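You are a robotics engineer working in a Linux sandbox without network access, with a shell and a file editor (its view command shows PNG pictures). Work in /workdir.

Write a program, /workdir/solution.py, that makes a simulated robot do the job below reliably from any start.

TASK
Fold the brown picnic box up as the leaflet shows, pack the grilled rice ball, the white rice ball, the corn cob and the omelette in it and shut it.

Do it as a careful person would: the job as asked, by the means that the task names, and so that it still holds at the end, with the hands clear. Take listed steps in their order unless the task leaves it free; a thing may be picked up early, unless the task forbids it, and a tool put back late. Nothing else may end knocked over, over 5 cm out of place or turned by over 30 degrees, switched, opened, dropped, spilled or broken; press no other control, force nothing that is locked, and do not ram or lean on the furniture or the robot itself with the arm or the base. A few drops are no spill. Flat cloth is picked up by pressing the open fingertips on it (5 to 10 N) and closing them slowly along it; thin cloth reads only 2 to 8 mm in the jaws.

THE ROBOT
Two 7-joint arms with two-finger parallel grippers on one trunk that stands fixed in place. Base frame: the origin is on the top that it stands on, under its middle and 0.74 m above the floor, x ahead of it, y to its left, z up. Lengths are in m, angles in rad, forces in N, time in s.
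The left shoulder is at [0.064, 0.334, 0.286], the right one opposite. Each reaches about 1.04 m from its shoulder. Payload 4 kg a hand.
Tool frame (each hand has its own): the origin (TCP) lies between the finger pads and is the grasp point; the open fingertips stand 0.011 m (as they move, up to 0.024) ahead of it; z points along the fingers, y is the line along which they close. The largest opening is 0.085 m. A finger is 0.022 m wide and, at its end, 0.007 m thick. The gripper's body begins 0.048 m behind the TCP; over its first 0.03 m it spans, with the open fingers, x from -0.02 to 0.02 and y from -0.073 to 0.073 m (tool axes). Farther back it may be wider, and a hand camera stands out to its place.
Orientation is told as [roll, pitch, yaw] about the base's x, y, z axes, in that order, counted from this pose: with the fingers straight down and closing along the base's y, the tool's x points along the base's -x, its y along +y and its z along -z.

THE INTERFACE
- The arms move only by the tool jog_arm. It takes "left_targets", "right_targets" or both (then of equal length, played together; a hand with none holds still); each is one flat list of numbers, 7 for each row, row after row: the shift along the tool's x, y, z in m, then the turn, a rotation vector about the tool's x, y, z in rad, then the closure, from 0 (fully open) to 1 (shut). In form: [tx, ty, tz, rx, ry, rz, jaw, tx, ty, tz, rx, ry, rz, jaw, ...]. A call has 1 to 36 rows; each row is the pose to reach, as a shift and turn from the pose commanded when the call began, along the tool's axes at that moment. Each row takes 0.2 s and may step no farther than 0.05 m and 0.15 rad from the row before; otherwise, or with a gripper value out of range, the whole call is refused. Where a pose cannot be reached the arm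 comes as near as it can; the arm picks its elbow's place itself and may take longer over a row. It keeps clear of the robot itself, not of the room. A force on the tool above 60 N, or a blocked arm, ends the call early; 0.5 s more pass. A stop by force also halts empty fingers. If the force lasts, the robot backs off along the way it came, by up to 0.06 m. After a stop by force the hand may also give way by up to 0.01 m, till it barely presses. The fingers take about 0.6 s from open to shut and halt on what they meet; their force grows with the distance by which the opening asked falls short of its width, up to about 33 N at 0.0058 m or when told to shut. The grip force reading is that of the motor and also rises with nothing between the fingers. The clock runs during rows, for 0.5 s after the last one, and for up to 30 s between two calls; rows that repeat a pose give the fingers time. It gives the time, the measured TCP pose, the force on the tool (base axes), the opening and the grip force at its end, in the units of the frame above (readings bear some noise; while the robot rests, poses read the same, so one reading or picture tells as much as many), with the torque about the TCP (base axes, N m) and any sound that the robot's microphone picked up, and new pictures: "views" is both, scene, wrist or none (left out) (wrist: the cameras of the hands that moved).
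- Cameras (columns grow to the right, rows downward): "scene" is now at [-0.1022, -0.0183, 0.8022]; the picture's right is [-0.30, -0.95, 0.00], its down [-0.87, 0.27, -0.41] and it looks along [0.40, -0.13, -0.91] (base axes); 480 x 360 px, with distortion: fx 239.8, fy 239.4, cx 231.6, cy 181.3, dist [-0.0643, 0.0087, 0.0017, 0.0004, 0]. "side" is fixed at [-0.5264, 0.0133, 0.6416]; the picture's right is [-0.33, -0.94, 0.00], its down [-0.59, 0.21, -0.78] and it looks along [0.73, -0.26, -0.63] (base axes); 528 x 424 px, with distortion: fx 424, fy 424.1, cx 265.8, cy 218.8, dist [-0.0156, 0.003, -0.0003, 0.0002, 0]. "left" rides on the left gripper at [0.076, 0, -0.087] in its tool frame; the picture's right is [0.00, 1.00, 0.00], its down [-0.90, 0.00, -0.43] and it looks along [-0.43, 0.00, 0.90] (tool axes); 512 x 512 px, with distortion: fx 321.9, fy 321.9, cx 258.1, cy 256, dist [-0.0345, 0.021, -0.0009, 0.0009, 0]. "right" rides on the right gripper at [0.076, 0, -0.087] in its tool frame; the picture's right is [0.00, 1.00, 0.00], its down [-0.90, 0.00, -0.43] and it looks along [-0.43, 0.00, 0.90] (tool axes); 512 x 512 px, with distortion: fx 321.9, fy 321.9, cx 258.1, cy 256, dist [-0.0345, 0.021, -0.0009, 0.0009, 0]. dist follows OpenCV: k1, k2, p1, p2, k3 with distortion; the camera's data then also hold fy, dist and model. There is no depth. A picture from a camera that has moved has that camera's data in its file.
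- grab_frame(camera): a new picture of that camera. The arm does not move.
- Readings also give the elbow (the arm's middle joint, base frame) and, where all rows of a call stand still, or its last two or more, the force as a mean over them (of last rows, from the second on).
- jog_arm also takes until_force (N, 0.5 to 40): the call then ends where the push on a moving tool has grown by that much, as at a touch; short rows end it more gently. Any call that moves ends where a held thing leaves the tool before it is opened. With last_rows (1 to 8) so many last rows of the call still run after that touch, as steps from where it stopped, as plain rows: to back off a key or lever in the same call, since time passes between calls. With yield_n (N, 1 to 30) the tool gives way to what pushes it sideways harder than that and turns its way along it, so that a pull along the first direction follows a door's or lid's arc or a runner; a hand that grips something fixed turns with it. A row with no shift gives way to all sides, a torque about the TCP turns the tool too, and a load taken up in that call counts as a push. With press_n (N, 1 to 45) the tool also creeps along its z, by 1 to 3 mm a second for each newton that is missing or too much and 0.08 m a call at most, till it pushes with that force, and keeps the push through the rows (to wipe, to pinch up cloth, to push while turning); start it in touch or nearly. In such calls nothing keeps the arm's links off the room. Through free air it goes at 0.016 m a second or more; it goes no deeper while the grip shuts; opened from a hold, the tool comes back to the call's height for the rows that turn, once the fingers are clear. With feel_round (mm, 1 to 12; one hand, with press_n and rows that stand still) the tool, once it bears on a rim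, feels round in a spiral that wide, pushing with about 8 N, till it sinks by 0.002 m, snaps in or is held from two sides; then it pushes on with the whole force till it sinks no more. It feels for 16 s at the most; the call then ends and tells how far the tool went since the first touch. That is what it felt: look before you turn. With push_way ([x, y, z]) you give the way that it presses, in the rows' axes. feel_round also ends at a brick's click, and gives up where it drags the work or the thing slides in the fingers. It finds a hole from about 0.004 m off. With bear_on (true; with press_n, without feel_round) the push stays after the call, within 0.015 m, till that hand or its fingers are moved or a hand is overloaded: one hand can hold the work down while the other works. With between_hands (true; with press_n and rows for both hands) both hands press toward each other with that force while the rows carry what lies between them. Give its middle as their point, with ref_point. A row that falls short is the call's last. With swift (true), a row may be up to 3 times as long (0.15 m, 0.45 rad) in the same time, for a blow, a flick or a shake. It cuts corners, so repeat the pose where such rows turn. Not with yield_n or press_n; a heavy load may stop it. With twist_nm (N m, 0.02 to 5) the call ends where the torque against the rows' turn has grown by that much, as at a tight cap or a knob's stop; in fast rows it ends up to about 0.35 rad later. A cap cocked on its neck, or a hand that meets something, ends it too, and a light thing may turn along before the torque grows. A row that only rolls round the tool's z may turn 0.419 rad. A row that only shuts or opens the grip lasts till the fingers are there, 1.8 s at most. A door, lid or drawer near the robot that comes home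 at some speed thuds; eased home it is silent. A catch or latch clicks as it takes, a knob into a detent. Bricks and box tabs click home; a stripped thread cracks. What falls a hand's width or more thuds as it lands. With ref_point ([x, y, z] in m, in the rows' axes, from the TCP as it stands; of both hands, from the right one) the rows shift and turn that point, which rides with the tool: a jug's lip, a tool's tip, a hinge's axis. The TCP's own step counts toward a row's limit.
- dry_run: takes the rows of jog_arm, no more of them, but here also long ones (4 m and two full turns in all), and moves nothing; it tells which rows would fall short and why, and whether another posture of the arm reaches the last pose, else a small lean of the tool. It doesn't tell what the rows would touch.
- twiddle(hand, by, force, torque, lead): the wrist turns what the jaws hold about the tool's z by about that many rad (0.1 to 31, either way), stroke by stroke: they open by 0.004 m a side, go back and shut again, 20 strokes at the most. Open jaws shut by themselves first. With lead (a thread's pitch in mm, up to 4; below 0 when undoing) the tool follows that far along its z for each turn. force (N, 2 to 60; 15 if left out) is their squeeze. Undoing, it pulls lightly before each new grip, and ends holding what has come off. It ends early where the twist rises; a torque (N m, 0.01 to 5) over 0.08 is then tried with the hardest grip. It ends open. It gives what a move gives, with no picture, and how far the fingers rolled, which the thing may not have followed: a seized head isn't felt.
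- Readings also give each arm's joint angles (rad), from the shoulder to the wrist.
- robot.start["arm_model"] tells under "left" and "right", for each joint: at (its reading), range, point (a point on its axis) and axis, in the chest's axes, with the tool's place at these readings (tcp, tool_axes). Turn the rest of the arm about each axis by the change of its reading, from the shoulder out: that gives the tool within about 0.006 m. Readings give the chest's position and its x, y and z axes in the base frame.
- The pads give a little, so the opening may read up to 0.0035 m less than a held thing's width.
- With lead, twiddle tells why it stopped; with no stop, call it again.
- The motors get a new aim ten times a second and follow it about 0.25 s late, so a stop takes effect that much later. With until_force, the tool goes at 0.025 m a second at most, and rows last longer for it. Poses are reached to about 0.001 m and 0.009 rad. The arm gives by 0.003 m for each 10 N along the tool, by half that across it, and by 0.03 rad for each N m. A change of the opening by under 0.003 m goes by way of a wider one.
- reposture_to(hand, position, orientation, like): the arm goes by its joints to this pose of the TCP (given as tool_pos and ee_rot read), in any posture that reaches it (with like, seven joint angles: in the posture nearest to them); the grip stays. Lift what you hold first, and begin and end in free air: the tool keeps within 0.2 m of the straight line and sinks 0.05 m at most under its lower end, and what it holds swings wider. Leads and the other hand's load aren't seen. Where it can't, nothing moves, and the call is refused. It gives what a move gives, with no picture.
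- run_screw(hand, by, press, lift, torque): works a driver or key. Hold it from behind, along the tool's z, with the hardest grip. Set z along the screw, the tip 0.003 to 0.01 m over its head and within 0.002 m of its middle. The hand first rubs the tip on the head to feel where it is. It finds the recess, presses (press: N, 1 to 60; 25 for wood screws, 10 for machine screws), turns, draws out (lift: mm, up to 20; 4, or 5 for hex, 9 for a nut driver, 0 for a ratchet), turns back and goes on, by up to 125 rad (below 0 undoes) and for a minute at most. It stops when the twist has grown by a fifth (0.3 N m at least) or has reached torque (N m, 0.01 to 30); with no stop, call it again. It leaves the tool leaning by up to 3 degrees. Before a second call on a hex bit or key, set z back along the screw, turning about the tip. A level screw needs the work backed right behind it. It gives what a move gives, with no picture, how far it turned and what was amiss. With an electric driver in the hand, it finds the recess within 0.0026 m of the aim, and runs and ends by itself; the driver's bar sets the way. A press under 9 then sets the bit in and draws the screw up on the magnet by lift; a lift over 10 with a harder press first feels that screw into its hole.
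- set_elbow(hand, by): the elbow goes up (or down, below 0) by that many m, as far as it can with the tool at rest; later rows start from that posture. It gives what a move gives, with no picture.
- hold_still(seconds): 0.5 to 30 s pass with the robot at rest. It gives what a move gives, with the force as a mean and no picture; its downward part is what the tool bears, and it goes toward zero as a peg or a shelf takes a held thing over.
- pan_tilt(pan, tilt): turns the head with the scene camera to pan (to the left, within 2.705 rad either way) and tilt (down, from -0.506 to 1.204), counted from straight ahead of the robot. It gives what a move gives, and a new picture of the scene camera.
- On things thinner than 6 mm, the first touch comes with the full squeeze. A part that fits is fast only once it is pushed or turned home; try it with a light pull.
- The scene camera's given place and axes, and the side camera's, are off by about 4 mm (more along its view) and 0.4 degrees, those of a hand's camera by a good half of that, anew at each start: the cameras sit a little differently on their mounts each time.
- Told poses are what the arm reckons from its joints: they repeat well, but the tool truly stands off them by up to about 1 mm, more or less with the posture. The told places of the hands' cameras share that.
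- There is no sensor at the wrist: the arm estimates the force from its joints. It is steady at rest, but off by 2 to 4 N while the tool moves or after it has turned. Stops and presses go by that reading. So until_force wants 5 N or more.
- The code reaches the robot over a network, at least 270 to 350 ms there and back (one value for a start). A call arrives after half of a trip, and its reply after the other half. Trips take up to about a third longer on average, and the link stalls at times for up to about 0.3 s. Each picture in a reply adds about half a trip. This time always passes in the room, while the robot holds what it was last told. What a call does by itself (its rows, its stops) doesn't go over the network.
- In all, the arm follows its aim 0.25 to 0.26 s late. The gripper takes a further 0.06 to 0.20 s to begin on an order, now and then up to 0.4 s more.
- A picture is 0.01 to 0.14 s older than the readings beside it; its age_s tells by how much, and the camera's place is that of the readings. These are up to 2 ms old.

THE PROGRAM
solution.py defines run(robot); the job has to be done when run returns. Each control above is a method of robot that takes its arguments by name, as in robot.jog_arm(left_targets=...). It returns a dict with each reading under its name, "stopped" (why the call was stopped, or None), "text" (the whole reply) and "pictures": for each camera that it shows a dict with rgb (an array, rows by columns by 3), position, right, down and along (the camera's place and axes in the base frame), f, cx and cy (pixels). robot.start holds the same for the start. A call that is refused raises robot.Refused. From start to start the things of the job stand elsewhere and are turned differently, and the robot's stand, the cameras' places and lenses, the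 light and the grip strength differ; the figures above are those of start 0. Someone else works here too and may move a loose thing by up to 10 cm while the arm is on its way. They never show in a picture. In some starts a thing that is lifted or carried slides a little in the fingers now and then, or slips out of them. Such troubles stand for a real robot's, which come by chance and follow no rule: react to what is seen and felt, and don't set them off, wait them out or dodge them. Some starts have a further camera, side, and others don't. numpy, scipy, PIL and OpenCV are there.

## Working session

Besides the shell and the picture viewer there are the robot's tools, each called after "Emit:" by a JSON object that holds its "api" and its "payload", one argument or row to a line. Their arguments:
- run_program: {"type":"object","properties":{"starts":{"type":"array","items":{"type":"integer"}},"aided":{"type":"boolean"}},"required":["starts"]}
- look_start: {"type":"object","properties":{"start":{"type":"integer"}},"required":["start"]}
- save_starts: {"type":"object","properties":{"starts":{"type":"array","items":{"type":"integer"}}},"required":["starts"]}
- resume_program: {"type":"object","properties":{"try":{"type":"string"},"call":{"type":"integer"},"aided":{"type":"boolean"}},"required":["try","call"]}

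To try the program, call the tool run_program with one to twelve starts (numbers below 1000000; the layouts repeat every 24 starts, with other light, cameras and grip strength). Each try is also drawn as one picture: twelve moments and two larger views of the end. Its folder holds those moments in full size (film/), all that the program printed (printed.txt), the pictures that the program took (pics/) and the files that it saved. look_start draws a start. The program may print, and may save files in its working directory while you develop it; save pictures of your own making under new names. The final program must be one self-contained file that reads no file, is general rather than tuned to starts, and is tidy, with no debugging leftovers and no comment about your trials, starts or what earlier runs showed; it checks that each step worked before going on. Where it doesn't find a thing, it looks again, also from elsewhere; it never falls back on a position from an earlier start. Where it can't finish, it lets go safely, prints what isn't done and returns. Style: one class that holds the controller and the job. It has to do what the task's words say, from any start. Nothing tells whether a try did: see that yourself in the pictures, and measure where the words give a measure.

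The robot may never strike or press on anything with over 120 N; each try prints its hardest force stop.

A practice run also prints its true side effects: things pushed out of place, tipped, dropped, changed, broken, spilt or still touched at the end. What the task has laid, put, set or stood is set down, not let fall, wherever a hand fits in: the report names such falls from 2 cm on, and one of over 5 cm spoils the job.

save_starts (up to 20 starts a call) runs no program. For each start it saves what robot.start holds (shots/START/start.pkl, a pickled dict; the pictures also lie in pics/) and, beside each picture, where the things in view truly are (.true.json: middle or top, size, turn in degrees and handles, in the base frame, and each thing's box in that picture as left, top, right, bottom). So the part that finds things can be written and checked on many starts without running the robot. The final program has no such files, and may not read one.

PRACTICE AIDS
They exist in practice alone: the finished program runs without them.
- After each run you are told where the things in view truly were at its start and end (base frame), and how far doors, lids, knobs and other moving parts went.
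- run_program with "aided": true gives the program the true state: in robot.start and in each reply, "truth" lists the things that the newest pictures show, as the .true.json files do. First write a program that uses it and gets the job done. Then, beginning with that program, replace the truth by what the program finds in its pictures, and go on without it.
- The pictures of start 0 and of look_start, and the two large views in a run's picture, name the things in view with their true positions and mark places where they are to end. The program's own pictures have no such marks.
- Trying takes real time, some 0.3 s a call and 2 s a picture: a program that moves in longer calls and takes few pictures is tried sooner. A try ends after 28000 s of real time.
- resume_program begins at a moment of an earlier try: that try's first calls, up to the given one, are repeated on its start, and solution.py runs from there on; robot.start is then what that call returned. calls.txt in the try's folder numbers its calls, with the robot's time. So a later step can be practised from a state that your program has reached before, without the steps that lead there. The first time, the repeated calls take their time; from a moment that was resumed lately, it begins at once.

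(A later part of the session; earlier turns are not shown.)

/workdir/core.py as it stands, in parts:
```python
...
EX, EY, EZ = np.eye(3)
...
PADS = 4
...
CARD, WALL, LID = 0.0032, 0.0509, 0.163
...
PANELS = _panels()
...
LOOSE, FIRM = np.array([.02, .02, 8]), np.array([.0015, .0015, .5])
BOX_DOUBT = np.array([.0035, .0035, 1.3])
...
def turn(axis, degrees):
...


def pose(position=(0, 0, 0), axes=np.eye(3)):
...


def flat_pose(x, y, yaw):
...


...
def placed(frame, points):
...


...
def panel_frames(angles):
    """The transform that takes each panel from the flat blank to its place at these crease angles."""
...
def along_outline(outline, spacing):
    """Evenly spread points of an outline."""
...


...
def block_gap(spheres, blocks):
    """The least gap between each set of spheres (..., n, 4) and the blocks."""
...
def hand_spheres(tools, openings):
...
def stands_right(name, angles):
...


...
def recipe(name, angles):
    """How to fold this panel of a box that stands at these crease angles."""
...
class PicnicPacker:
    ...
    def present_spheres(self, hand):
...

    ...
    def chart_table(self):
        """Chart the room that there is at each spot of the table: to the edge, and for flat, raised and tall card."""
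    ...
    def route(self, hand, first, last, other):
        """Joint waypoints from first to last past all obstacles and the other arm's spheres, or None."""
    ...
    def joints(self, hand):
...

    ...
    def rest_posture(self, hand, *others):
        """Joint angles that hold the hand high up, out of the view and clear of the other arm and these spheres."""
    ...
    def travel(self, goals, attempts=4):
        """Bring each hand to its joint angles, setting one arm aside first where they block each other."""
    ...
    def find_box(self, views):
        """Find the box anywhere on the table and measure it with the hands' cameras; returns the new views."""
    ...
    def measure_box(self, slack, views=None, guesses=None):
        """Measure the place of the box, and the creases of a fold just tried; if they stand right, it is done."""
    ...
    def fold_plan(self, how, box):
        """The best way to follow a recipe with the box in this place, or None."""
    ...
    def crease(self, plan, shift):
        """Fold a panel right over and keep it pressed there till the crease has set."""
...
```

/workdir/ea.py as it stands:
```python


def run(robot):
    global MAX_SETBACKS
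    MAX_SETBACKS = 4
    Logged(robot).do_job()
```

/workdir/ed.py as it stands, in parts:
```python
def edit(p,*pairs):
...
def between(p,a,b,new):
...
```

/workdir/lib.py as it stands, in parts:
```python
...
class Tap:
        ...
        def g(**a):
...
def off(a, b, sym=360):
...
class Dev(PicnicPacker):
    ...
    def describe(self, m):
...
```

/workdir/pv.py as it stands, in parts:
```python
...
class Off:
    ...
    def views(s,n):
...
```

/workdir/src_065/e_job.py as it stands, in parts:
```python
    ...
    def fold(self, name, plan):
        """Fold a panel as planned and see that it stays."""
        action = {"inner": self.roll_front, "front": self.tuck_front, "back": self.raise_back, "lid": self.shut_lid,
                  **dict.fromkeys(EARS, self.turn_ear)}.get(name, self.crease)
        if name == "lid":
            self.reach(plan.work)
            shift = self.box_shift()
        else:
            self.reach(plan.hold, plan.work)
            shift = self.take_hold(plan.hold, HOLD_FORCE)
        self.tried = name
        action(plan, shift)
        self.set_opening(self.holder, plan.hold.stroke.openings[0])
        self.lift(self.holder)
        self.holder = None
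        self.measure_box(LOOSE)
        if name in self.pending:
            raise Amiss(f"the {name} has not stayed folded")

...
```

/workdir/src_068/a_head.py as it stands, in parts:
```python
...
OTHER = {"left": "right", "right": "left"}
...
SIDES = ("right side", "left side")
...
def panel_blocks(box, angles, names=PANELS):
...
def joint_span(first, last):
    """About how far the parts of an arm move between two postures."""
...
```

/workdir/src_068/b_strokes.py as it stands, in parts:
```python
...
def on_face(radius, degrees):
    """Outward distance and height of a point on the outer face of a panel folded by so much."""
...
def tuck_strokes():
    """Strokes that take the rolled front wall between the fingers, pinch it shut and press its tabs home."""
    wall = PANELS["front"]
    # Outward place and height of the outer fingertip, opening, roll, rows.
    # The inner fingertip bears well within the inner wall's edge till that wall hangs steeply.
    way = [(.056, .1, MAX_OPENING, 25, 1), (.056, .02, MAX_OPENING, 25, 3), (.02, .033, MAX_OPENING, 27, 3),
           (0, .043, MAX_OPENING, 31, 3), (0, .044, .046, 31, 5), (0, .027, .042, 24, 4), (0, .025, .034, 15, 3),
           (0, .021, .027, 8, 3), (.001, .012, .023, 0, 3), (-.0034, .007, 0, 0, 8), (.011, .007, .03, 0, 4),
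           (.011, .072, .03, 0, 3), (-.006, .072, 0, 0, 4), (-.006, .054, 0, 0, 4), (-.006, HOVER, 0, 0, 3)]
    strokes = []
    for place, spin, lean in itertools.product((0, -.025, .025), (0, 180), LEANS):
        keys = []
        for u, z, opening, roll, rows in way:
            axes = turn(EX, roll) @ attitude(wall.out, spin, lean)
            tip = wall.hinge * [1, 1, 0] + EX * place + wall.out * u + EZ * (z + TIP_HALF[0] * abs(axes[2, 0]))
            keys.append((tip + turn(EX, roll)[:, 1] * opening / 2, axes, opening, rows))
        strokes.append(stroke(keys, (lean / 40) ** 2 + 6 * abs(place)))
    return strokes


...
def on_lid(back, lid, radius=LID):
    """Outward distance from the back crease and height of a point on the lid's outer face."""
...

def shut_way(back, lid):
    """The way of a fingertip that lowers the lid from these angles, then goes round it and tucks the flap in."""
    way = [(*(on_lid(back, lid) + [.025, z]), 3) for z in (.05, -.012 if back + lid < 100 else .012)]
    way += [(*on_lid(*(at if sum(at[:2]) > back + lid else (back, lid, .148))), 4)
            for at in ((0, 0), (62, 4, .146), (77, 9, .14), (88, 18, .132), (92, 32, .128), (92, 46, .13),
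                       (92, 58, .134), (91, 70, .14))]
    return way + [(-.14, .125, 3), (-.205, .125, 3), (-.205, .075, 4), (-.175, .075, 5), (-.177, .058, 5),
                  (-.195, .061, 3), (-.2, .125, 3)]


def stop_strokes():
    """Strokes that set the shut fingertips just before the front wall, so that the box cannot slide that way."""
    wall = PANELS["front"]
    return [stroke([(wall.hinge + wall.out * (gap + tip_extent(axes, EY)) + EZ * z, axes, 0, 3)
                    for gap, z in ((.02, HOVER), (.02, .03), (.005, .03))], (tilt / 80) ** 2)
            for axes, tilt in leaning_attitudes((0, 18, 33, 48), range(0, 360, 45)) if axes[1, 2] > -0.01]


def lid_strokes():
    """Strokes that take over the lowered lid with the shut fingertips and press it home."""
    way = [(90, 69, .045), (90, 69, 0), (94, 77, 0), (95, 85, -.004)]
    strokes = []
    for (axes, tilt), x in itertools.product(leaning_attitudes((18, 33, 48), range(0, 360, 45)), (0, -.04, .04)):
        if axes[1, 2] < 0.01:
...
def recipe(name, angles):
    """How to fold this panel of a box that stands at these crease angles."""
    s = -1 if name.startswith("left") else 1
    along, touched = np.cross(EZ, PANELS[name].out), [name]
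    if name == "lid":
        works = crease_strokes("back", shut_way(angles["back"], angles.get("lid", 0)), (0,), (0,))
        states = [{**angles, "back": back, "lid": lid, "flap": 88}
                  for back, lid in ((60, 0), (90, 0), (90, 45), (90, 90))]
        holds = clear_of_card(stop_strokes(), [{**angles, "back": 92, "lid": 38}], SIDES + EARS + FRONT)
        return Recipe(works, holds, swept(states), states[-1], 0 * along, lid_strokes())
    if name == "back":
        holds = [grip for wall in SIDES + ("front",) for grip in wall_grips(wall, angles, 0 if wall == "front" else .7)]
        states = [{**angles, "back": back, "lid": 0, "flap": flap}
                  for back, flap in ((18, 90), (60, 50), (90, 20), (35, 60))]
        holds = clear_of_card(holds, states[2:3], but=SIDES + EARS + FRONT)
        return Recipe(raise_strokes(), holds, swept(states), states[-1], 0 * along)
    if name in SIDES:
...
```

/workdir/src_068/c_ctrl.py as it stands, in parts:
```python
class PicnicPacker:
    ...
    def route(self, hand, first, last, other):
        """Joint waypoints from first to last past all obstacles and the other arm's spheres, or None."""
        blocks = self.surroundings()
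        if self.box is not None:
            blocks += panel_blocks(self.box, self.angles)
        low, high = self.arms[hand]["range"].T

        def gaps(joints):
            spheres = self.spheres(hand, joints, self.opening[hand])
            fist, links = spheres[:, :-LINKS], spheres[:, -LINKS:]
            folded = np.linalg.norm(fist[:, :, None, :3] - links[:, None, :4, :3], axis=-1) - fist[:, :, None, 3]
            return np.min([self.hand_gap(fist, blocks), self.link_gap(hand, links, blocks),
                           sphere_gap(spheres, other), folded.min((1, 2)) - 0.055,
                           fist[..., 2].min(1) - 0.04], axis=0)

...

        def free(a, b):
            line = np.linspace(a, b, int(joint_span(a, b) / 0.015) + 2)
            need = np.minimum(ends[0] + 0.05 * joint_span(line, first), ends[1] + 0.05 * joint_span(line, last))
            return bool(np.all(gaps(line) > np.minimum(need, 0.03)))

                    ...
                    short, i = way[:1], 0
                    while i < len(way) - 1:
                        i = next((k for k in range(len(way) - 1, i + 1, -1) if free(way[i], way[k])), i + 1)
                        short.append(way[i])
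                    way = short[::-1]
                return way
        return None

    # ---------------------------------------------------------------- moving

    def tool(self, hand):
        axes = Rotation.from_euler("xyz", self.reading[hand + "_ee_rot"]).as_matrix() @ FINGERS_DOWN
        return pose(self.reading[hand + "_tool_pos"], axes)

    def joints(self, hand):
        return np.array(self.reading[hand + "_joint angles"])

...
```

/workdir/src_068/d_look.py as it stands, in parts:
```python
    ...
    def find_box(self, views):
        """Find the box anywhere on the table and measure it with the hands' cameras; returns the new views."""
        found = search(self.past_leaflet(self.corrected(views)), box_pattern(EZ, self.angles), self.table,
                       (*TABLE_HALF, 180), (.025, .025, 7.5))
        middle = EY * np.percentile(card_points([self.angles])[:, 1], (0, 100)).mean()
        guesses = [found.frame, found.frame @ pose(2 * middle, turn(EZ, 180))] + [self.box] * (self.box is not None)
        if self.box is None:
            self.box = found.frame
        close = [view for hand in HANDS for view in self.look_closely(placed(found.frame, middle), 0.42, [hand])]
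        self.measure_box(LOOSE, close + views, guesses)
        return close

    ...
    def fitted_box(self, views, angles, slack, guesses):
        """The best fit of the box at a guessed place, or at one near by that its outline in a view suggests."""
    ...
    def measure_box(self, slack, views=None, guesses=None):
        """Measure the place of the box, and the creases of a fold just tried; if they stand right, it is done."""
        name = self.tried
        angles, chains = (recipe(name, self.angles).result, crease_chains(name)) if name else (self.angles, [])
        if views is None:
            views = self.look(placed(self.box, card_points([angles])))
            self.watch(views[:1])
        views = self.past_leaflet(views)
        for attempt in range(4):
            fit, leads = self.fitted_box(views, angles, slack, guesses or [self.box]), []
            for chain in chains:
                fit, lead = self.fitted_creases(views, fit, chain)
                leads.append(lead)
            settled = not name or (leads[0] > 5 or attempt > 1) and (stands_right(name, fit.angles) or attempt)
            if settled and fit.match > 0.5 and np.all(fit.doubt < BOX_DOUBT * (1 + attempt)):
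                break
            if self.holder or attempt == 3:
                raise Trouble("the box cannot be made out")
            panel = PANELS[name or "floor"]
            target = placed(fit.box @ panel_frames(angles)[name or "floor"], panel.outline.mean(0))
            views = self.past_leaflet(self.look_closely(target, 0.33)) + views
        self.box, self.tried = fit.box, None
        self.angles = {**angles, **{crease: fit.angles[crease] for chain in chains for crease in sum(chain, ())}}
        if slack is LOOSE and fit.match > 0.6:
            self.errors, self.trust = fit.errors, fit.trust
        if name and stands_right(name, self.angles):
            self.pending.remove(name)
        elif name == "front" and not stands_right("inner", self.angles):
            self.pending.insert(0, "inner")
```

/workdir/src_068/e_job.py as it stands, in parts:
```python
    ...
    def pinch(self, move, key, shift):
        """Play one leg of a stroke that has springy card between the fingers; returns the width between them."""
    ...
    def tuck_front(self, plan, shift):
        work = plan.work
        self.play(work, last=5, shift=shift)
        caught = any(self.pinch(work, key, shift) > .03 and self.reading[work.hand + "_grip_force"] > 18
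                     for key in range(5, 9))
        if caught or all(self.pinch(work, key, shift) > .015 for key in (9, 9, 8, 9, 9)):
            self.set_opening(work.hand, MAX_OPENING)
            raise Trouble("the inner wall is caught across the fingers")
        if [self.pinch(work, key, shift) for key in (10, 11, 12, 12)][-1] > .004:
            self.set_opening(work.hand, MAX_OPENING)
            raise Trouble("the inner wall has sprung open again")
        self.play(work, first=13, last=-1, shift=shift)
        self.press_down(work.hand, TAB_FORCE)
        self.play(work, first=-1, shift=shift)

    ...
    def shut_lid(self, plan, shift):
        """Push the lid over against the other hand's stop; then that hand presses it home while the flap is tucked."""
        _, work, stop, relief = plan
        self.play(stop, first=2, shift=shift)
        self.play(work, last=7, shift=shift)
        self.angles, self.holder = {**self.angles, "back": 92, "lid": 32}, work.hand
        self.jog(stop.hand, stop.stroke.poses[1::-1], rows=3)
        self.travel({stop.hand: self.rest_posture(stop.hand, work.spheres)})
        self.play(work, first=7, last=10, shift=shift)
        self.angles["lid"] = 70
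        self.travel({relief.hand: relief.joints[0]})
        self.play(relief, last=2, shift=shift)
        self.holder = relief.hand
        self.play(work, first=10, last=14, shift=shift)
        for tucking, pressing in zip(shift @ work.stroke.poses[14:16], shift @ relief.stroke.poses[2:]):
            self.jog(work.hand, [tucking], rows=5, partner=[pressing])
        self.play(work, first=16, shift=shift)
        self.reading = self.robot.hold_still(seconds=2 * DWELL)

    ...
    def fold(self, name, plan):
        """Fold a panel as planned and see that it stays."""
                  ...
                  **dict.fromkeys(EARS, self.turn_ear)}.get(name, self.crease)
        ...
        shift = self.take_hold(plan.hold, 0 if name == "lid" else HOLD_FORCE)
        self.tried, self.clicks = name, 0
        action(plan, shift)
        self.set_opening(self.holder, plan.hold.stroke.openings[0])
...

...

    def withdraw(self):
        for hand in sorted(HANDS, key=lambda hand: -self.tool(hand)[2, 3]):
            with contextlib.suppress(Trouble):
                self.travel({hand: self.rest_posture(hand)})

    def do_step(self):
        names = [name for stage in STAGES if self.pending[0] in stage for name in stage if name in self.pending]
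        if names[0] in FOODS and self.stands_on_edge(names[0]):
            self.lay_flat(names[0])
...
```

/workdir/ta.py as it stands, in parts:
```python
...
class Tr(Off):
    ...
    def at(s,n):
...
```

```bash
cd /workdir && export OMP_NUM_THREADS=1 OPENBLAS_NUM_THREADS=1 && PYTHONPATH=. python3 - <<'E'
from ed import *
between('src/c_ctrl.py','''        def free(a, b):
''','''    # ---------------------------------------------------------------- moving''','''        def advance(a, b):
            """The joint angles up to which the line from a to b is free."""
            line = np.linspace(a, b, int(joint_span(a, b) / 0.015) + 2)
            need = np.minimum(ends[0] + 0.05 * joint_span(line, first), ends[1] + 0.05 * joint_span(line, last))
            blocked = np.flatnonzero(gaps(line) <= np.minimum(need, 0.03))
            return line[max(blocked[0] - 2, 0)] if len(blocked) else b

        if ends[1] < 0:
            return None
        way = [first, last] if advance(first, last) is last else self.explore(hand, first, last, advance)
        for _ in range(2 if way else 0):
            way = [q for a, b in zip(way, way[1:]) for q in np.linspace(a, b, 3, endpoint=False)] + way[-1:]
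            short, i = way[:1], 0
            while i < len(way) - 1:
                i = next((k for k in range(len(way) - 1, i + 1, -1) if advance(way[i], way[k]) is way[k]), i + 1)
                short.append(way[i])
            way = short[::-1]
        return way

    def explore(self, hand, first, last, advance):
        """Joint waypoints found by growing a random tree from each end till the two meet, or None."""
        low, high = self.arms[hand]["range"].T
        chains, tips = [[[first]], [[last]]], [first[None], last[None]]
        for attempt in range(ROUTE_TRIES):
            near = [first + self.random.random() * (last - first), self.random.choice(tips[attempt % 2])]
            target = near[attempt % 4 // 2] + self.random.normal(size=7) * self.random.uniform(.2, 1)
            target = np.clip(target, low + .1, high - .1)
            for side, stride in ((attempt % 2, 0.25), (1 - attempt % 2, 1)):
                chain = chains[side][joint_span(tips[side], target).argmin()]
                share = stride / joint_span(chain[-1], target)
                tip = advance(chain[-1], target if share > 1 else chain[-1] + (target - chain[-1]) * share)
                if stride == 1 and tip is target:
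                    return (chain + chains[1 - side][-1][::-1])[::-1 if side else 1]
                if joint_span(chain[-1], tip) < 0.04:
                    break
                chains[side].append(chain + [tip])
                tips[side], target = np.append(tips[side], [tip], 0), tip
        return None

''')
edit('src/c_ctrl.py',('''            blocks += panel_blocks(self.box, self.angles)
        low, high = self.arms[hand]["range"].T
''','''            blocks += panel_blocks(self.box, self.angles)
'''))
E
sed -n 1,60p src/a_head.py; grep -n "def between" -A6 ed.py
```

```text
"""Fold a flat card blank into a picnic box, pack four foods in it and shut it.

One hand holds the box down while the other works a crease. Card springs back, so each crease is
folded well past square. Every stroke is planned against a model of the robot and its surroundings,
the box is shifted when a stroke is out of reach, and each result is measured in the cameras.

Box frame: origin on the table under the middle of the floor, x to the right side, y to the lid.
"""
import contextlib
import itertools
from collections import Counter, namedtuple

import cv2
import numpy as np
from scipy import linalg, ndimage, sparse
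from scipy.spatial.transform import Rotation

HANDS = ("left", "right")
CAMERAS = ("scene",) + HANDS
OTHER = {"left": "right", "right": "left"}
EX, EY, EZ = np.eye(3)
SQUARE = np.array([[-1, -1], [1, -1], [1, 1], [-1, 1]])
FINGERS_DOWN = np.diag([-1.0, 1.0, -1.0])
MAX_OPENING = 0.085

# Spheres (x, y, z, radius; tool frame) that cover a hand. The first four are the finger pads.
FINGER_SHUT = np.array([[0, .003, .013, .012], [0, .006, -.008, .015], [0, .018, -.034, .022], [0, .038, -.063, .027]])
FINGER_OPEN = np.array([[0, .046, .000, .012], [0, .049, -.021, .015], [0, .055, -.047, .022], [0, .050, -.080, .027]])
HAND_BODY = np.array([[0, 0, -.075, .033], [0, 0, -.12, .042], [0, 0, -.16, .042], [0, 0, -.205, .042],
                      [0, 0, -.255, .05], [.079, 0, -.1, .028], [-.04, 0, -.102, .028],
                      [.066, .025, -.155, .027], [.066, -.025, -.155, .027]])
PADS = 4
# Spheres (fraction of the link, radius) along the upper arm and the forearm.
UPPER_ARM = np.array([[.2, .062], [.36, .052], [.52, .052], [.68, .052], [.84, .06], [1, .068]])
FOREARM = np.array([[.2, .06], [.4, .05], [.6, .045], [.8, .05], [1, .056]])
LINKS = len(UPPER_ARM) + len(FOREARM)
JOINT_LEVER = np.array([.6, .7, .45, .5, .3, .33, .12])

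# Panels of the blank: parent, a point of the crease, the way out from it, and the flat outline (mm).
CARD, WALL, LID = 0.0032, 0.0509, 0.163
Panel = namedtuple("Panel", "parent hinge out outline")


def _panels():
    def whole(half):
        return half + [(-x, y) for x, y in half[::-1]]

    table = {
        "floor": (None, (0, 0), (1, 0), whole([(86.6, -86.6), (86.6, 86.6)])),
        "front": ("floor", (0, -86.6), (0, -1), whole([(87, -137.7), (87, -86.6)])),
        "ridge": ("front", (0, -137.7), (0, -1), whole([(84, -144.5), (84, -137.7)])),
        "inner": ("ridge", (0, -144.5), (0, -1), whole([(82, -191.5), (84, -144.5)])),
        "back": ("floor", (0, 86.6), (0, 1), whole([(87, 86.6), (87, 137.5)])),
        "lid": ("back", (0, 137.5), (0, 1), whole([(82, 137.5), (82, 300.5)])),
        "flap": ("lid", (0, 300.5), (0, 1), whole([(78, 300.5), (67, 343)])),
    }
    for name, s in (("right", 1), ("left", -1)):
        for part, parent, hinge, out, outline in (
                ("side", "floor", (86.6, 0), (1, 0), [(86.6, -83.3), (138, -83.3), (138, 83.3), (86.6, 83.3)]),
                ("tab", "inner", (49, -191.5), (0, -1), [(34, -195), (64, -195), (66, -191.5), (32, -191.5)]),
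6:def between(p,a,b,new):
7-    p='/workdir/'+p; s=open(p).read(); i=s.index(a); j=s.index(b,i) if b else len(s); open(p,'w').write(s[:i]+new+s[j:])
```

```bash
cd /workdir && export OMP_NUM_THREADS=1 OPENBLAS_NUM_THREADS=1 && sed -n 95,150p src/a_head.py; grep -B1 TROUBLE runs/067_start105/log.txt | cut -c1-100
```

```text
TOOL_GIVE, JOINT_GIVE, MAX_LEAD = 0.00028, 0.001, 0.033
CARRY_HEIGHT = 0.074
# Spheres that roughly cover a carried food and the hand above it.
CARRIED = np.array([[0, 0, .07, .025], [0, 0, .17, .06], [0, 0, .25, .06]])
EASY_COST = 1.5
MAX_SETBACKS = 6

# How far the told places of the cameras may be off (m, degrees): for good, and from one posture to the next.
CAMERA_DOUBT = np.outer([1, .6, .6], [.004, .004, .006, .4, .4, .4])
POSE_DOUBT = np.array([.0005, .0005, .0005, .06, .06, .06])
OFFSETS = np.linspace(-.014, .014, 71)
EDGE_REACH = 0.0015
FAR = 9
# How far (x, y, yaw) the box may be from where it is expected: if it may have slid, and if it should not have.
LOOSE, FIRM = np.array([.02, .02, 8]), np.array([.0015, .0015, .5])
BOX_DOUBT = np.array([.0035, .0035, 1.3])
# Spheres that cover the post of the scene camera; the first is its foot.
POST = np.array([[0, 0, .03, .052], [.05, 0, .08, .035], [-.06, 0, .08, .045]]
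                + [[-.231 * (z - .06), 0, z, .019] for z in np.arange(.1, .7, .015)])

SIDES = ("right side", "left side")
EARS = ("right front ear", "left front ear", "right back ear", "left back ear")
FRONT = ("front", "ridge", "inner", "right tab", "left tab")
FOODS = ("grilled rice ball", "white rice ball", "corn cob", "omelette")
FOOD_REACHES = (.002, .005, .002, .009)
FOOD_MATCHES = dict(zip(FOODS, (0.74, 0.53, 0.6, 0.62)))
# Between which slopes the panels have to rest after each kind of fold.
RESTS = {"side": [(70, 102)], "ear": [(76, 135)], "inner": [(32, 100), (122, 285)], "front": [(82, 98), (255, 285)],
         "wing": [(88, 135)], "flap": [(85, 135)], "back": [(15, 100), (20, 110)], "lid": [(80, 98), (176, 190)]}
# The stages come in this order; the steps within a stage may come in any.
STAGES = (SIDES, EARS, ("inner",), ("front",), ("right wing", "left wing", "flap"), ("back",), FOODS, ("lid",))
# The corners of that part of the floor which the wings and the flap leave free, and where a food lies in each.
CORNERS = np.array([[x, y, CARD] for y in (.07, -.06) for x in (-.064, .064)])
SLOTS = CORNERS - np.sign(CORNERS) * [.027, .027, 0]

# A stroke is a chain of tool poses with the opening at each and the rows that each leg takes at least.
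Stroke = namedtuple("Stroke", "poses openings rows penalty")
# A move is a stroke given to a hand, with the joint angles and covering spheres at each pose.
Move = namedtuple("Move", "hand stroke joints spheres cost")
# A recipe has the strokes that fold a panel and those that hold the box meanwhile, the points that the card sweeps,
# the crease angles that result, the direction in which the hands should be in line, and any strokes by which the
# holding hand later relieves the working one.
Recipe = namedtuple("Recipe", "works holds swept result along reliefs", defaults=[()])
Plan = namedtuple("Plan", "cost work hold relief", defaults=[None, None])
# A food's frame lies under its middle, and its outline and pattern are given in that frame. Turns tells how far it
# can be turned either way before it looks the same again.
Food = namedtuple("Food", "frame outline height pattern turns")
# A view is an undistorted picture. Its shades are the lightness, the warmth and the greenness of each pixel,
# and whether the sight is clear there.
View = namedtuple("View", "name frame lens shades")
# A pattern has pairs of points on a thing and beside it, the cues that weigh the difference of their shades,
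# and how far the thing goes down from each pair.
Pattern = namedtuple("Pattern", "pairs cues depths")
# Where a pattern was found, how well its visible pairs agree with the views (up to 1), and what share is visible.
Find = namedtuple("Find", "frame match share")
# Edges of the card in a view: the rim points, their pixels, metres across the edge per pixel of shift, the size of
#91 LS 1.4 r(-157,35)z(-0.1,-0.2)x(-1.0,0.0) l(10,35)z(-0.5,0.3)x(0.9,0.1) at(-193.7,-375.6,131.2) t
#92 TROUBLE there is no clear way for the arms
--
#235 INNER 1.0 r(-0,-214)z(0.5,-0.1)x(-0.0,-1.0) l(-18,40)z(-0.5,-0.3)x(0.6,0.6) at(-257.2,-434.3,59
#236 TROUBLE there is no clear way for the arms
--
#446 BACK 0.6 r(-30,296)z(0.0,0.3)x(-1.0,-0.0) l(41,-83)z(-0.2,-0.0)x(-1.0,-0.0) at(-330.1,-322.5,72
#446 TROUBLE there is no clear way for the arms
#450 BACK 0.7 r(4,296)z(0.2,0.3)x(1.0,-0.1) l(41,-83)z(-0.2,-0.0)x(1.0,0.0) at(-330.1,-322.5,72.2) t
#451 TROUBLE there is no clear way for the arms
--
#558 SHIFT 7 to (-77.3,-182.0,167.9) t2544
#559 TROUBLE there is no clear way for the arms
```

```bash
cd /workdir && export OMP_NUM_THREADS=1 OPENBLAS_NUM_THREADS=1 && PYTHONPATH=. python3 - <<'E'
from ed import *
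edit('src/a_head.py',('MAX_SETBACKS = 6\n','MAX_SETBACKS = 6\nROUTE_TRIES = 5000\n'))
E
./mk ea.py; cat > t37.py <<'E'
from ta import *; import time,sys
for run,ns in (('068_start129',(209,216,237,243)),('067_start105',(236,446,451,559))):
  X=Tr(run)
  for n in ns:
    d=X.at(n); h='left'; res=[]; g=d.rest_posture(h); g[0]=min(g[0],0)
    for k in range(6):
        t=time.time(); w=d.route(h,d.joints(h),g,d.present_spheres(OTHER[h])[None]); res.append('%s/%.1f/%.1fs'%(w and len(w),sum(joint_span(a,b) for a,b in zip(w,w[1:])) if w else 0,time.time()-t))
    print(n,d.joints('left')[:4],g[:2],*res,flush=True)
E
timeout 550 python3 t37.py
```

```text
209 [2.463 1.168 0.771 0.632] [-0.2 -0.3] 5/3.0/5.6s 5/3.0/11.3s 5/3.3/8.2s 5/3.2/9.2s 5/3.0/2.1s 5/3.2/12.0s
216 [2.429 1.134 0.771 0.508] [-0.2 -0.3] 5/2.9/9.2s 5/2.9/4.0s 6/3.4/8.5s 5/3.3/8.4s 5/3.3/5.7s 5/3.5/11.0s
237 [2.285 1.161 0.871 0.03 ] [-0.2 -0.3] 6/3.6/4.8s 6/3.4/6.3s 5/3.2/4.3s 5/3.3/10.0s 7/3.3/7.4s 5/3.7/10.5s
243 [2.286 1.143 0.962 0.026] [-0.2 -0.3] 5/3.1/5.0s 5/3.2/5.8s 6/3.1/3.1s 4/3.4/5.7s 6/3.3/8.7s None/0.0/16.5s
236 [-0.215 -0.302 -0.005  1.504] [-0.2 -0.3] 2/0.0/0.0s 2/0.0/0.0s 2/0.0/0.0s 2/0.0/0.0s 2/0.0/0.0s 2/0.0/0.0s
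446 [-1.004 -0.302 -0.003  1.501] [-1.  -0.3] 2/0.0/0.0s 2/0.0/0.0s 2/0.0/0.0s 2/0.0/0.0s 2/0.0/0.0s 2/0.0/0.0s
451 [-1.004 -0.3   -0.003  1.494] [-1.  -0.3] 2/0.0/0.0s 2/0.0/0.0s 2/0.0/0.0s 2/0.0/0.0s 2/0.0/0.0s 2/0.0/0.0s
559 [ 1.559  1.206 -1.016  0.702] [-0.6 -0.3] 4/1.9/0.6s 4/2.0/0.7s 4/1.9/0.4s 3/1.9/0.3s 4/2.0/0.3s 5/1.9/0.4s
```

```bash
cd /workdir && export OMP_NUM_THREADS=1 OPENBLAS_NUM_THREADS=1 && sed -i 's/^ROUTE_TRIES = 5000/ROUTE_TRIES = 9000/' src/a_head.py && ./mk ea.py; cat > t38.py <<'E'
from ta import *; import time,sys
X=Tr('067_start105')
for n,name in ((236,'inner'),(446,'back'),(451,'back'),(92,'left side')):
    d=X.at(n); d.chart_table(); p=d.fold_plan(recipe(name,d.angles),d.box); d.follow=lambda h,w: print(h,len(w),end=' ') or True
    for k in range(3):
        t=time.time()
        try: d.travel({m.hand:m.joints[0] for m in (p.hold,p.work)})
        except NoWay: print('NOWAY',end=' ')
        print(n,p.hold.joints[0][:4],'%.1fs'%(time.time()-t),flush=True)
E
timeout 550 python3 t38.py; python3 tb.py 068_start143 600-606 631-638 693-697 | grep -v repo;  python3 tb.py 068_start137 545-556 | grep -v repo
```

```text
left 6 right 3 236 [2.378 1.208 0.858 0.778] 16.5s
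left 6 right 3 236 [2.378 1.208 0.858 0.778] 4.3s
left 5 right 3 236 [2.378 1.208 0.858 0.778] 11.9s
left 6 right 3 446 [2.393 1.06  0.928 1.08 ] 7.5s
left 7 right 3 446 [2.393 1.06  0.928 1.08 ] 11.7s
left 5 right 3 446 [2.393 1.06  0.928 1.08 ] 9.4s
right 2 left 7 451 [2.394 1.06  0.928 1.081] 9.9s
right 2 left 6 451 [2.394 1.06  0.928 1.081] 8.0s
right 2 left 8 451 [2.394 1.06  0.928 1.081] 4.6s
right 3 left 3 92 [ 1.479  1.019 -0.979  1.354] 0.5s
right 3 left 3 92 [ 1.479  1.019 -0.979  1.354] 0.3s
right 7 left 4 92 [ 1.479  1.019 -0.979  1.354] 0.6s
600 jog_ r play t1650  | l -0,32,78 F -1,1,4 | r 0,-108,126 F 1,0,-1  
601 jog_ rl shut_lid t1652  | l 0,25,67 F -1,2,5 | r 0,-108,126 F 3,1,-1  
602 jog_ rl shut_lid t1654  | l -0,24,61 F -4,2,15 | r 0,-108,126 F 3,1,-1  
603 jog_ r play t1656  | l 0,24,61 F -3,2,15 | r -0,-103,126 F 3,1,0  
604 hold  shut_lid t1668  | l 0,24,61 F -2,2,14 | r -0,-103,126 F 2,1,1  
605 jog_ l lift t1670  | l -0,23,109 F -0,2,3 | r -0,-103,126 F 2,1,0  
631 jog_ l play t1741  | l 0,-103,32 F 1,-1,1 | r 0,108,251 F 1,2,1  
632 jog_ r play t1746  | l 0,-109,32 F -1,-9,2 | r -1,32,167 F 2,20,17  
633 jog_ l shut_lid t1749  | l 0,-117,87 F 1,1,-0 | r -1,25,162 F -1,2,5  
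638 jog_ r play t1760  | l -280,-87,515 F 2,1,-3 | r -1,-17,129 F 2,5,5 s are from after the stop); th 
693 grab_frame back=52 flap=25 front=90 inner=99 lw=100 lid=53 ridge=80 (0.6,-0.7,0.1)
694 jog_ r play t1973  | l 0,111,250 F 1,2,-1 | r -0,-102,31 F 1,-1,-2  
695 jog_ l play t1979  | l 1,35,171 F 3,14,13 | r -0,-106,31 F 1,-6,-1  
696 jog_ r shut_lid t1981  | l -0,27,162 F 1,3,1 | r -1,-117,88 F 3,-1,-0  
697 jog_ r free_han t1987  | l -0,25,160 F 1,1,-0 | r -1,-117,89 F 2,1,-1  
545 jog_ l play t1516  | l 0,-107,127 F 1,1,1 | r -40,34,82 F 0,2,-0  
546 jog_ lr shut_lid t1518  | l -0,-107,127 F 1,0,1 | r -39,25,70 F -0,2,-1  
547 jog_ lr shut_lid t1520  | l -0,-107,127 F 1,0,1 | r -40,24,62 F 1,2,10  
548 jog_ l play t1521  | l 0,-103,126 F 1,1,2 | r -40,24,62 F 1,2,10  
549 hold  shut_lid t1534  | l 0,-103,126 F 1,1,2 | r -40,24,62 F 1,1,10  
550 jog_ r lift t1536  | l 0,-103,126 F 1,1,2 | r -40,22,106 F 2,1,-2  
```

```bash
cd /workdir && export OMP_NUM_THREADS=1 OPENBLAS_NUM_THREADS=1 && PYTHONPATH=. python3 - <<'E'
from ed import *
edit('src/b_strokes.py',('''    # The inner fingertip bears well within the inner wall's edge till that wall hangs steeply.
''','''    # The inner fingertip bears well within the inner wall's edge till that wall hangs steeply.
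    # The hand rises as it shuts, or it would jam the tabs on the floor.
'''),('(.001, .012, .023, 0, 3), (-.0034, .007, 0, 0, 8), (.011, .007, .03, 0, 4)','(.001, .007, .027, 0, 4), (-.0034, .01, 0, 0, 8), (.011, .01, .03, 0, 4)'))
between('src/b_strokes.py','def shut_way','def stop_strokes','''def shut_way(back, lid):
    """The way of a fingertip that lowers the lid from these angles, then goes round it and tucks the flap in.

    The back wall must rise first, or the wings would land on the ears; so a creased lid is pushed from low down.
    """
    if lid < CREASED:
        way = [(*(on_lid(back, lid) + [.025, z]), 3) for z in (.05, -.012)]
        way += [(*on_lid(*(at if sum(at[:2]) > back + lid else (back, lid, .148))), 4) for at in (
            (0, 0), (62, 4, .146), (77, 9, .14), (88, 18, .132), (92, 32, .128), (92, 46, .13), (92, 58, .134))]
    else:
        way = [(*(on_lid(back, lid, .035) + off), 3, 25) for off in ((.04, .04), (.015, 0), 0)]
        way += [(*on_lid(*at), 6, tipped) for *at, tipped in ((72, 56, .035, 15), (92, 60, .035, 0), (92, 60, .08, 0),
                                                              (92, 60, .13, 0), (92, 63, .134, 0), (92, 66, .137, 0))]
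    return way + [(*on_lid(91, 70, .14), 4), (-.14, .125, 3), (-.205, .125, 3), (-.205, .075, 4), (-.175, .075, 5),
                  (-.177, .058, 5), (-.195, .061, 3), (-.2, .125, 3)]


def lid_at_stop(angles):
    """The state up to which a lid at these angles is pushed over while the other hand stops the box."""
    return {**angles, "back": 92, "lid": 32 if angles["lid"] < CREASED else 60}


''')
edit('src/b_strokes.py',('shut_way(angles["back"], angles.get("lid", 0))','shut_way(angles["back"], angles["lid"])'),('[{**angles, "back": 92, "lid": 38}], SIDES','[lid_at_stop(angles)], SIDES'))
edit('src/e_job.py',('self.angles, self.holder = {**self.angles, "back": 92, "lid": 32}, work.hand','self.angles, self.holder = lid_at_stop(self.angles), work.hand'),
('''        self.tried, self.clicks = name, 0
''','''        self.tried = name
'''),
('''                self.travel({hand: self.rest_posture(hand)})

''','''                self.travel({hand: self.rest_posture(hand)})
        if self.tried == "lid":
            self.angles.update(SPRUNG_LID)

'''),
('''    def withdraw(self):
''','''    def withdraw(self):
        """Take both arms out of the way; a lid that is not shut then springs back."""
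'''),
('''all(self.pinch(work, key, shift) > .015 for key in (9, 9, 8, 9, 9))''','''all(self.pinch(work, key, shift) > .012 for key in (9, 9, 8, 9, 9, 8, 9, 9))'''))
edit('src/a_head.py',('''# The stages come in this order''','''# The angle above which a lid at rest counts as creased, and the angles to which a shut one springs back if it opens.
CREASED, SPRUNG_LID = 25, {"back": 50, "lid": 52, "flap": 55}
# The stages come in this order'''))
edit('src/d_look.py',('''            fit, leads = self.fitted_box(views, angles, slack, guesses or [self.box]), []
''','''            fit = max((self.fitted_box(views, state, slack, guesses or [self.box])
                       for state in [angles] + [self.angles] * (name == "lid")), key=lambda fit: fit.score)
            leads = []
'''),('''        if name and stands_right(name, self.angles):
            self.pending.remove(name)
''','''        if name and stands_right(name, self.angles) and (self.clicks or name != "front"):
            self.pending.remove(name)
            self.clicks = 0
'''),('''        """Measure the place of the box, and the creases of a fold just tried; if they stand right, it is done."""
''','''        """Measure the place of the box, and the creases of a fold just tried.

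        The fold is done if they stand right and, for the front wall, its tabs were heard to click home.
        """
'''))
E
./mk ea.py; python3 lint.py; cat pv.py; grep -h -A2 " BACK " runs/06[578]_start*/log.txt | grep loose | sed -E 's/.*(\[[0-9]+,[0-9-]+ )m[^]]*\] \[([0-9]+) [^]]*\] moved.*\) (.*)/\1\2] \3/' | cut -c1-40 | tr '\n' ';'; echo; for r in runs/06[3578]_start*; do tail -2 $r/log.txt | head -1 | grep "lid=9" | sed -E 's/.*m([0-9.]+) l[0-9-]+\] moved.*/\1/' ; done | sort | tr '\n' ' '
```

```text
undefined set()
no attr set()
2199 lines
from lib import *; from lk import *
class Off:
    def __init__(s,run):
        s.D=load(run); s.R=s.D['record']; st=dict(s.D['start']); st['pictures']={c:s.R[0]['views'][0]['pic'] for c in CAMERAS}
        s.d=PicnicPacker(type('R',(),{'start':st})()); s.i=int(run.split('start')[1])%24
    def views(s,n):
        d=s.d; return [make_view(v['name'],{**v['pic'],'rgb':rgb(v)},np.concatenate([d.spheres(h,v['joints'][h][None],v['opening'][h])[0] for h in HANDS]+[d.columns(),POST])) for v in s.R[n]['views']]
    def nominal(s,n): return {k:v for k,v in s.R[n]['angles'].items() if abs(v)>3}
def colour(v):
    l,w,g,c=v.shades.transpose(2,0,1); m=l-g/3; return np.clip(np.exp(np.dstack([m+w/2,m+g,m-w/2]))-8,0,255)*(.6+.4*c[...,None])
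def overlay(v,box,angles,k=1):
    im=cv2.resize(colour(v).astype(np.uint8),None,fx=k,fy=k,interpolation=cv2.INTER_CUBIC); e=card_edges(v,box_frames(box,angles))
    for p,m in zip(e.places,matched(e)): cv2.circle(im,tuple((((p+.5)*k-.5)*16).round().astype(int).tolist()),20,(int(255*(1-m)),int(255*m),0),-1,cv2.LINE_AA,4)
    return im
RUNS=['051_start5','051_start13','051_start18','055_start2','055_start9']
from tr import start,truth
def shot(i):
    st=start(i); d=PicnicPacker(type('R',(),{'start':st})())
    sp=np.concatenate([d.present_spheres(h) for h in HANDS]+[d.columns(),POST])
    return d,[make_view(c,st['pictures'][c],sp) for c in CAMERAS]
def feat(v,ref):
    s=v.shades[...,:3]-ref; return [np.clip(128+s[...,0]*130,0,255),np.clip(70+s[...,1]*170,0,255),np.clip(128+s[...,2]*600,0,255)]

def draw(v,items,k=1):
    im=cv2.resize(colour(v).astype(np.uint8),None,fx=k,fy=k,interpolation=cv2.INTER_CUBIC)
    for pat,fr in items:
        c,sh=contrasts(v,pat,fr[None])
        for p,m,s in zip(pixels(v,placed(fr,pat.pairs.mean(1))),c[0],sh[0]):
            if s: cv2.circle(im,tuple((((p+.5)*k-.5)*16).round().astype(int).tolist()),24,(int(255*min(1,1-m)),int(255*max(m,0)),0),-1,cv2.LINE_AA,4)
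    return im
def miss(a,b,sym=360):
    e=place_of(np.linalg.inv(b)@a); return np.array([e[0]*1000,e[1]*1000,(e[2]+sym/2)%sym-sym/2]).round(1)
def true_leaflet(t): return flat_pose(*t['centre'][:2],t['yaw'])@pose((0,-.0965,0))
[34,33 59] ;[34,33 58] back=34;[34,34 50] ;[35,34 58] ;[35,34 59] ;[35,34 58] ;[33,41 53] back=36 lid=6;[34,33 59] flap=51;[34,34 59] back=35;[32,34 58] back=36 rbe=89;[34,33 59] ;[34,34 58] ;[35,33 58] ;[35,34 59] ;[34,33 57] rfe=90;[35,33 56] ;[30,33 58] back=34;[34,34 59] ;[34,34 53] ;[35,34 59] back=35;[34,34 59] flap=50 lfe=90;[33,34 58] ;[35,34 54] ;[35,34 58] ;[32,33 52] back=35;[34,34 51] back=35;[34,33 59] ridge=82;[35,34 58] ;[34,33 58] ;[37,31 56] back=35;[39,36 56] back=35 lid=4;[35,34 57] inner=100 ridge=79 rfe=90 481;
0.69 0.75 0.77 0.77 0.78 0.79 0.80 0.80 0.80 0.82 0.82 0.82 0.82 0.82 0.83 0.83 0.83 0.84 0.84 0.84 0.84 0.84 0.84 0.84 0.84 0.84 0.85 0.85 0.86 0.86 0.88 0.88 0.89 
```

```bash
cd /workdir && export OMP_NUM_THREADS=1 OPENBLAS_NUM_THREADS=1 && cat > t39.py <<'E'
from ta import *; import time
for run,rs in (('068_start124',(55,57,58)),('068_start137',(62,63)),('068_start139',(63,)),('068_start143',(63,78)),('068_start120',(59,)),('068_start126',(51,))):
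    X=Tr(run)
    for r in rs:
        R=X.R[r]; d=X.at(R['views'][0]['call']); d.__dict__.update({k:copy.deepcopy(v) for k,v in R['before'].items() if k not in('foods','packed')}); d.angles.update(SPRUNG_LID); d.clicks=0; d.holder=None
        V=X.views(r); calls=[v['call'] for v in R['views']]; t=time.time()
        survey=[v.name for v in V[:4]]==['scene']*4
        k=4 if survey else next((i+1 for i in range(len(V)-1) if calls[i+1]>calls[i]+1),len(V)); rest=V[k:]
        d.look_closely=lambda *a: [rest.pop(0)] if rest else []
        try: d.find_box(V[:4]) if survey else d.measure_box(LOOSE,V[:k]); e=''
        except Trouble as x: e=str(x)
        print(run[-3:],r,survey,k,len(V),'left',len(rest),off(d.box,R['box']),[round(d.angles[k]) for k in('back','lid','flap')],d.pending,e,'%.0fs'%(time.time()-t),flush=True)
E
timeout 570 python3 t39.py
```

```text
124 55 False 2 3 left 0 (-2,2,0.2) [50, 51, 54] ['lid']  16s
124 57 False 2 2 left 0 (26,216,-8.3) [50, 52, 55] ['lid'] the box cannot be made out 22s
124 58 True 4 7 left 0 (-2,-24,89.9) [92, 90, 88] []  60s
137 62 False 1 4 left 0 (-9,209,4.0) [50, 52, 55] ['lid'] the box cannot be made out 30s
137 63 True 4 6 left 0 (1,0,0.1) [52, 54, 49] ['lid']  58s
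139 63 False 2 3 left 0 (0,0,0.1) [53, 53, 54] ['lid']  18s
143 63 False 2 3 left 0 (0,1,0.1) [53, 53, 23] ['lid']  17s
143 78 False 2 3 left 0 (1,-1,0.1) [52, 53, 24] ['lid']  30s
120 59 False 1 2 left 0 (0,-1,-0.2) [88, 91, 88] []  13s
126 51 False 2 3 left 0 (-0,-0,0.2) [90, 91, 88] []  15s
```

```bash
cd /workdir && export OMP_NUM_THREADS=1 OPENBLAS_NUM_THREADS=1 && PYTHONPATH=. python3 - <<'E'
from ed import *
edit('src/d_look.py',('''        guesses = [found.frame, found.frame @ pose(2 * middle, turn(EZ, 180))] + [self.box] * (self.box is not None)
        if self.box is None:
            self.box = found.frame
''','''        guesses = [found.frame, found.frame @ pose(2 * middle, turn(EZ, 180))]
        if self.box is None:
            self.box = found.frame
        else:
            guesses += [self.box] + [found.frame @ flat_pose(0, 0, yaw) for yaw in (90, 270)]
'''),('''            if settled and fit.match > 0.5 and np.all(fit.doubt < BOX_DOUBT * (1 + attempt)):
''','''            least = 0.64 if name == "lid" and stands_right(name, fit.angles) else 0.5
            if settled and fit.match > least and np.all(fit.doubt < BOX_DOUBT * (1 + attempt)):
'''))
E
./mk ea.py; sed -i "s/^for run,rs in .*/for run,rs in eval(sys.argv[1]):/; s/import time/import time,sys/" t39.py; timeout 570 python3 t39.py "(('068_start124',(58,)),)"
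cat > t40.py <<'E'
from ta import *; import time
for run,n in (('068_start124',483),('068_start137',566),('068_start139',527),('068_start143',620)):
    d=Tr(run).at(n); d.chart_table(); how=recipe('lid',d.angles); p=d.fold_plan(how,d.box); print(run,len(how.works),len(how.holds),p and (round(p.cost,2),[Dev.describe(d,m) for m in p[1:]]))
w=[s for s in how.works if s.penalty<.01]
st=[(54,52)]*3+[(72,56),(92,60),(92,60),(92,60),(92,63),(92,66),(91,70)]
for s in w:
    print([int(1000*block_gap(hand_spheres(s.poses[k],0)[PADS:],panel_blocks(np.eye(4),{'back':b,'lid':l,'flap':55},['lid','flap']))) for k,(b,l) in enumerate(st)])
print(PANELS['right wing'].outline*1000)
for b in (50,60,70,80,85,90):
    for l in range(40,100,2):
        P=placed(panel_frames({'back':b,'lid':l,'right wing':100})['right wing'],along_outline(PANELS['right wing'].outline,.002))
        if ((P[:,1]>.081)&(P[:,1]<.087)&(P[:,2]<.053)).any(): break
    print(b,l,end='; ')
E
python3 t40.py
```

```text
124 58 True 4 7 left 0 (-1,0,-0.2) [53, 53, 55] ['lid']  62s
068_start124 14 26 (np.float64(1.71), ['r(-0,139)z(0.5,-0.4)x(0.0,0.9)', 'l(0,-117)z(-0.3,0.5)x(0.1,0.9)', 'l(40,33)z(-0.3,-0.0)x(0.0,1.0)'])
068_start137 14 26 (np.float64(1.05), ['l(0,143)z(-0.5,-0.4)x(0.0,0.9)', 'r(0,-117)z(-0.3,0.5)x(-0.1,-0.9)', 'r(-40,34)z(0.5,0.0)x(0.6,0.7)'])
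068_start139 14 26 (np.float64(1.42), ['r(-0,138)z(0.5,-0.4)x(-0.0,-0.9)', 'l(0,-117)z(-0.3,0.5)x(0.1,0.9)', 'l(40,33)z(-0.3,-0.0)x(-0.0,-1.0)'])
068_start143 14 26 None
[59, 16, 3, 30, 34, 34, 34, 35, 35, 36]
[73, 38, 24, 30, 34, 34, 34, 35, 35, 36]
[[ 82.  142.    1.6]
 [ 96.  146.    1.6]
 [112.  164.    1.6]
 [125.  190.    1.6]
 [125.  277.    1.6]
 [ 82.  294.    1.6]]
50 62; 60 54; 70 42; 80 42; 85 46; 90 66; 
```

```bash
cd /workdir && export OMP_NUM_THREADS=1 OPENBLAS_NUM_THREADS=1 && PYTHONPATH=. python3 - <<'E'
from ed import *
between('src/b_strokes.py','''        way = [(*(on_lid(back, lid, .035) + off)''','''    return way + [(*on_lid(91, 70''','''        way = [(*(on_face(WALL, slope) + [u, z]), 5, tipped) for slope, u, z, tipped in (
            (back, .035, .04, 25), (back, .012, -.01, 20), (72, -.002, -.01, 10), (93, 0, -.01, 0), (93, 0, .006, 0))]
        way += [(*on_lid(92, *at), 6) for at in ((56, .06), (60, .13), (63, .134), (66, .137))]
''')
edit('src/b_strokes.py',('so a creased lid is pushed from low down.','so a creased lid is pushed at its crease.'))
E
./mk ea.py; python3 lint.py; sed -i 's/^st=.*/st=[(54,52)]*2+[(72,42),(92,52),(92,52),(92,56),(92,60),(92,63),(92,66),(91,70)]/; /^print(PANELS/,$d' t40.py; python3 t40.py; for s in 127 134; do grep -B3 -A3 "TROUBLE the left" runs/068_start$s/log.txt | cut -c1-170; done
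```

```text
undefined set()
no attr set()
2202 lines
068_start124 14 26 (np.float64(1.71), ['r(-0,142)z(0.5,-0.3)x(0.0,0.9)', 'l(0,-117)z(-0.3,0.5)x(0.1,0.9)', 'l(40,33)z(-0.3,-0.0)x(0.0,1.0)'])
068_start137 14 26 (np.float64(1.07), ['l(0,147)z(-0.5,-0.3)x(0.0,0.9)', 'r(0,-117)z(-0.3,0.5)x(-0.1,-0.9)', 'r(-40,34)z(0.5,0.0)x(0.6,0.7)'])
068_start139 14 26 (np.float64(1.42), ['r(-0,141)z(0.5,-0.3)x(-0.0,-0.9)', 'l(0,-117)z(-0.3,0.5)x(0.1,0.9)', 'l(40,33)z(-0.3,-0.0)x(-0.0,-1.0)'])
068_start143 14 26 None
[46, -2, -21, 22, 35, 33, 34, 35, 35, 36]
[68, 29, 12, 22, 35, 33, 34, 35, 35, 36]
#696   r77 FIRM sl m0.71 s84 d1.3 moved(0,0,-0.0) err(0,1,0.1) 
#697   r78 omele ok m0.87 sh0.99 z3 h22 err(1,0,0.1) tilt 0 in(34.8,-33.4,30.0)
#697 SHIFT 4 to (129.4,501.5,38.1) t4193
#700 TROUBLE the left hand met something (stopped in row 3 (left hand): the force on the tool changed by as much as was asked; the commanded pose now lies on the row's li
#704 SURVEY
#731   r79 loose lrssss m0.64 s36 d5.3 / llrssss m0.67 s157 d2.1 moved(-0,1,-0.2) err(-0,2,-0.1) 
#736   r80 grb NO m0.00 sh0.00 z0 h26 err(-66,-28,-34.7) tilt 0
#566   r64 FIRM sl m0.70 s96 d1.2 moved(0,0,-0.1) err(0,1,-0.1) 
#567   r65 omele ok m0.88 sh0.99 z3 h22 err(-3,2,0.6) tilt 0 in(38.8,41.6,-119.3)
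#567 SHIFT 5 to (119.6,141.8,68.9) t3452
#570 TROUBLE the left hand met something (stopped in row 3 (left hand): the force on the tool changed by as much as was asked; the commanded pose now lies on the row's li
#574 SURVEY
#595   r66 loose lrssss m0.69 s355 d1.5 moved(-0,1,0.1) err(0,2,-0.0) 
#599   r67 grb ok m0.82 sh1.00 z3 h26 err(-0,-0,-2.4) tilt 0 in(-36.8,47.6,57.5)
```

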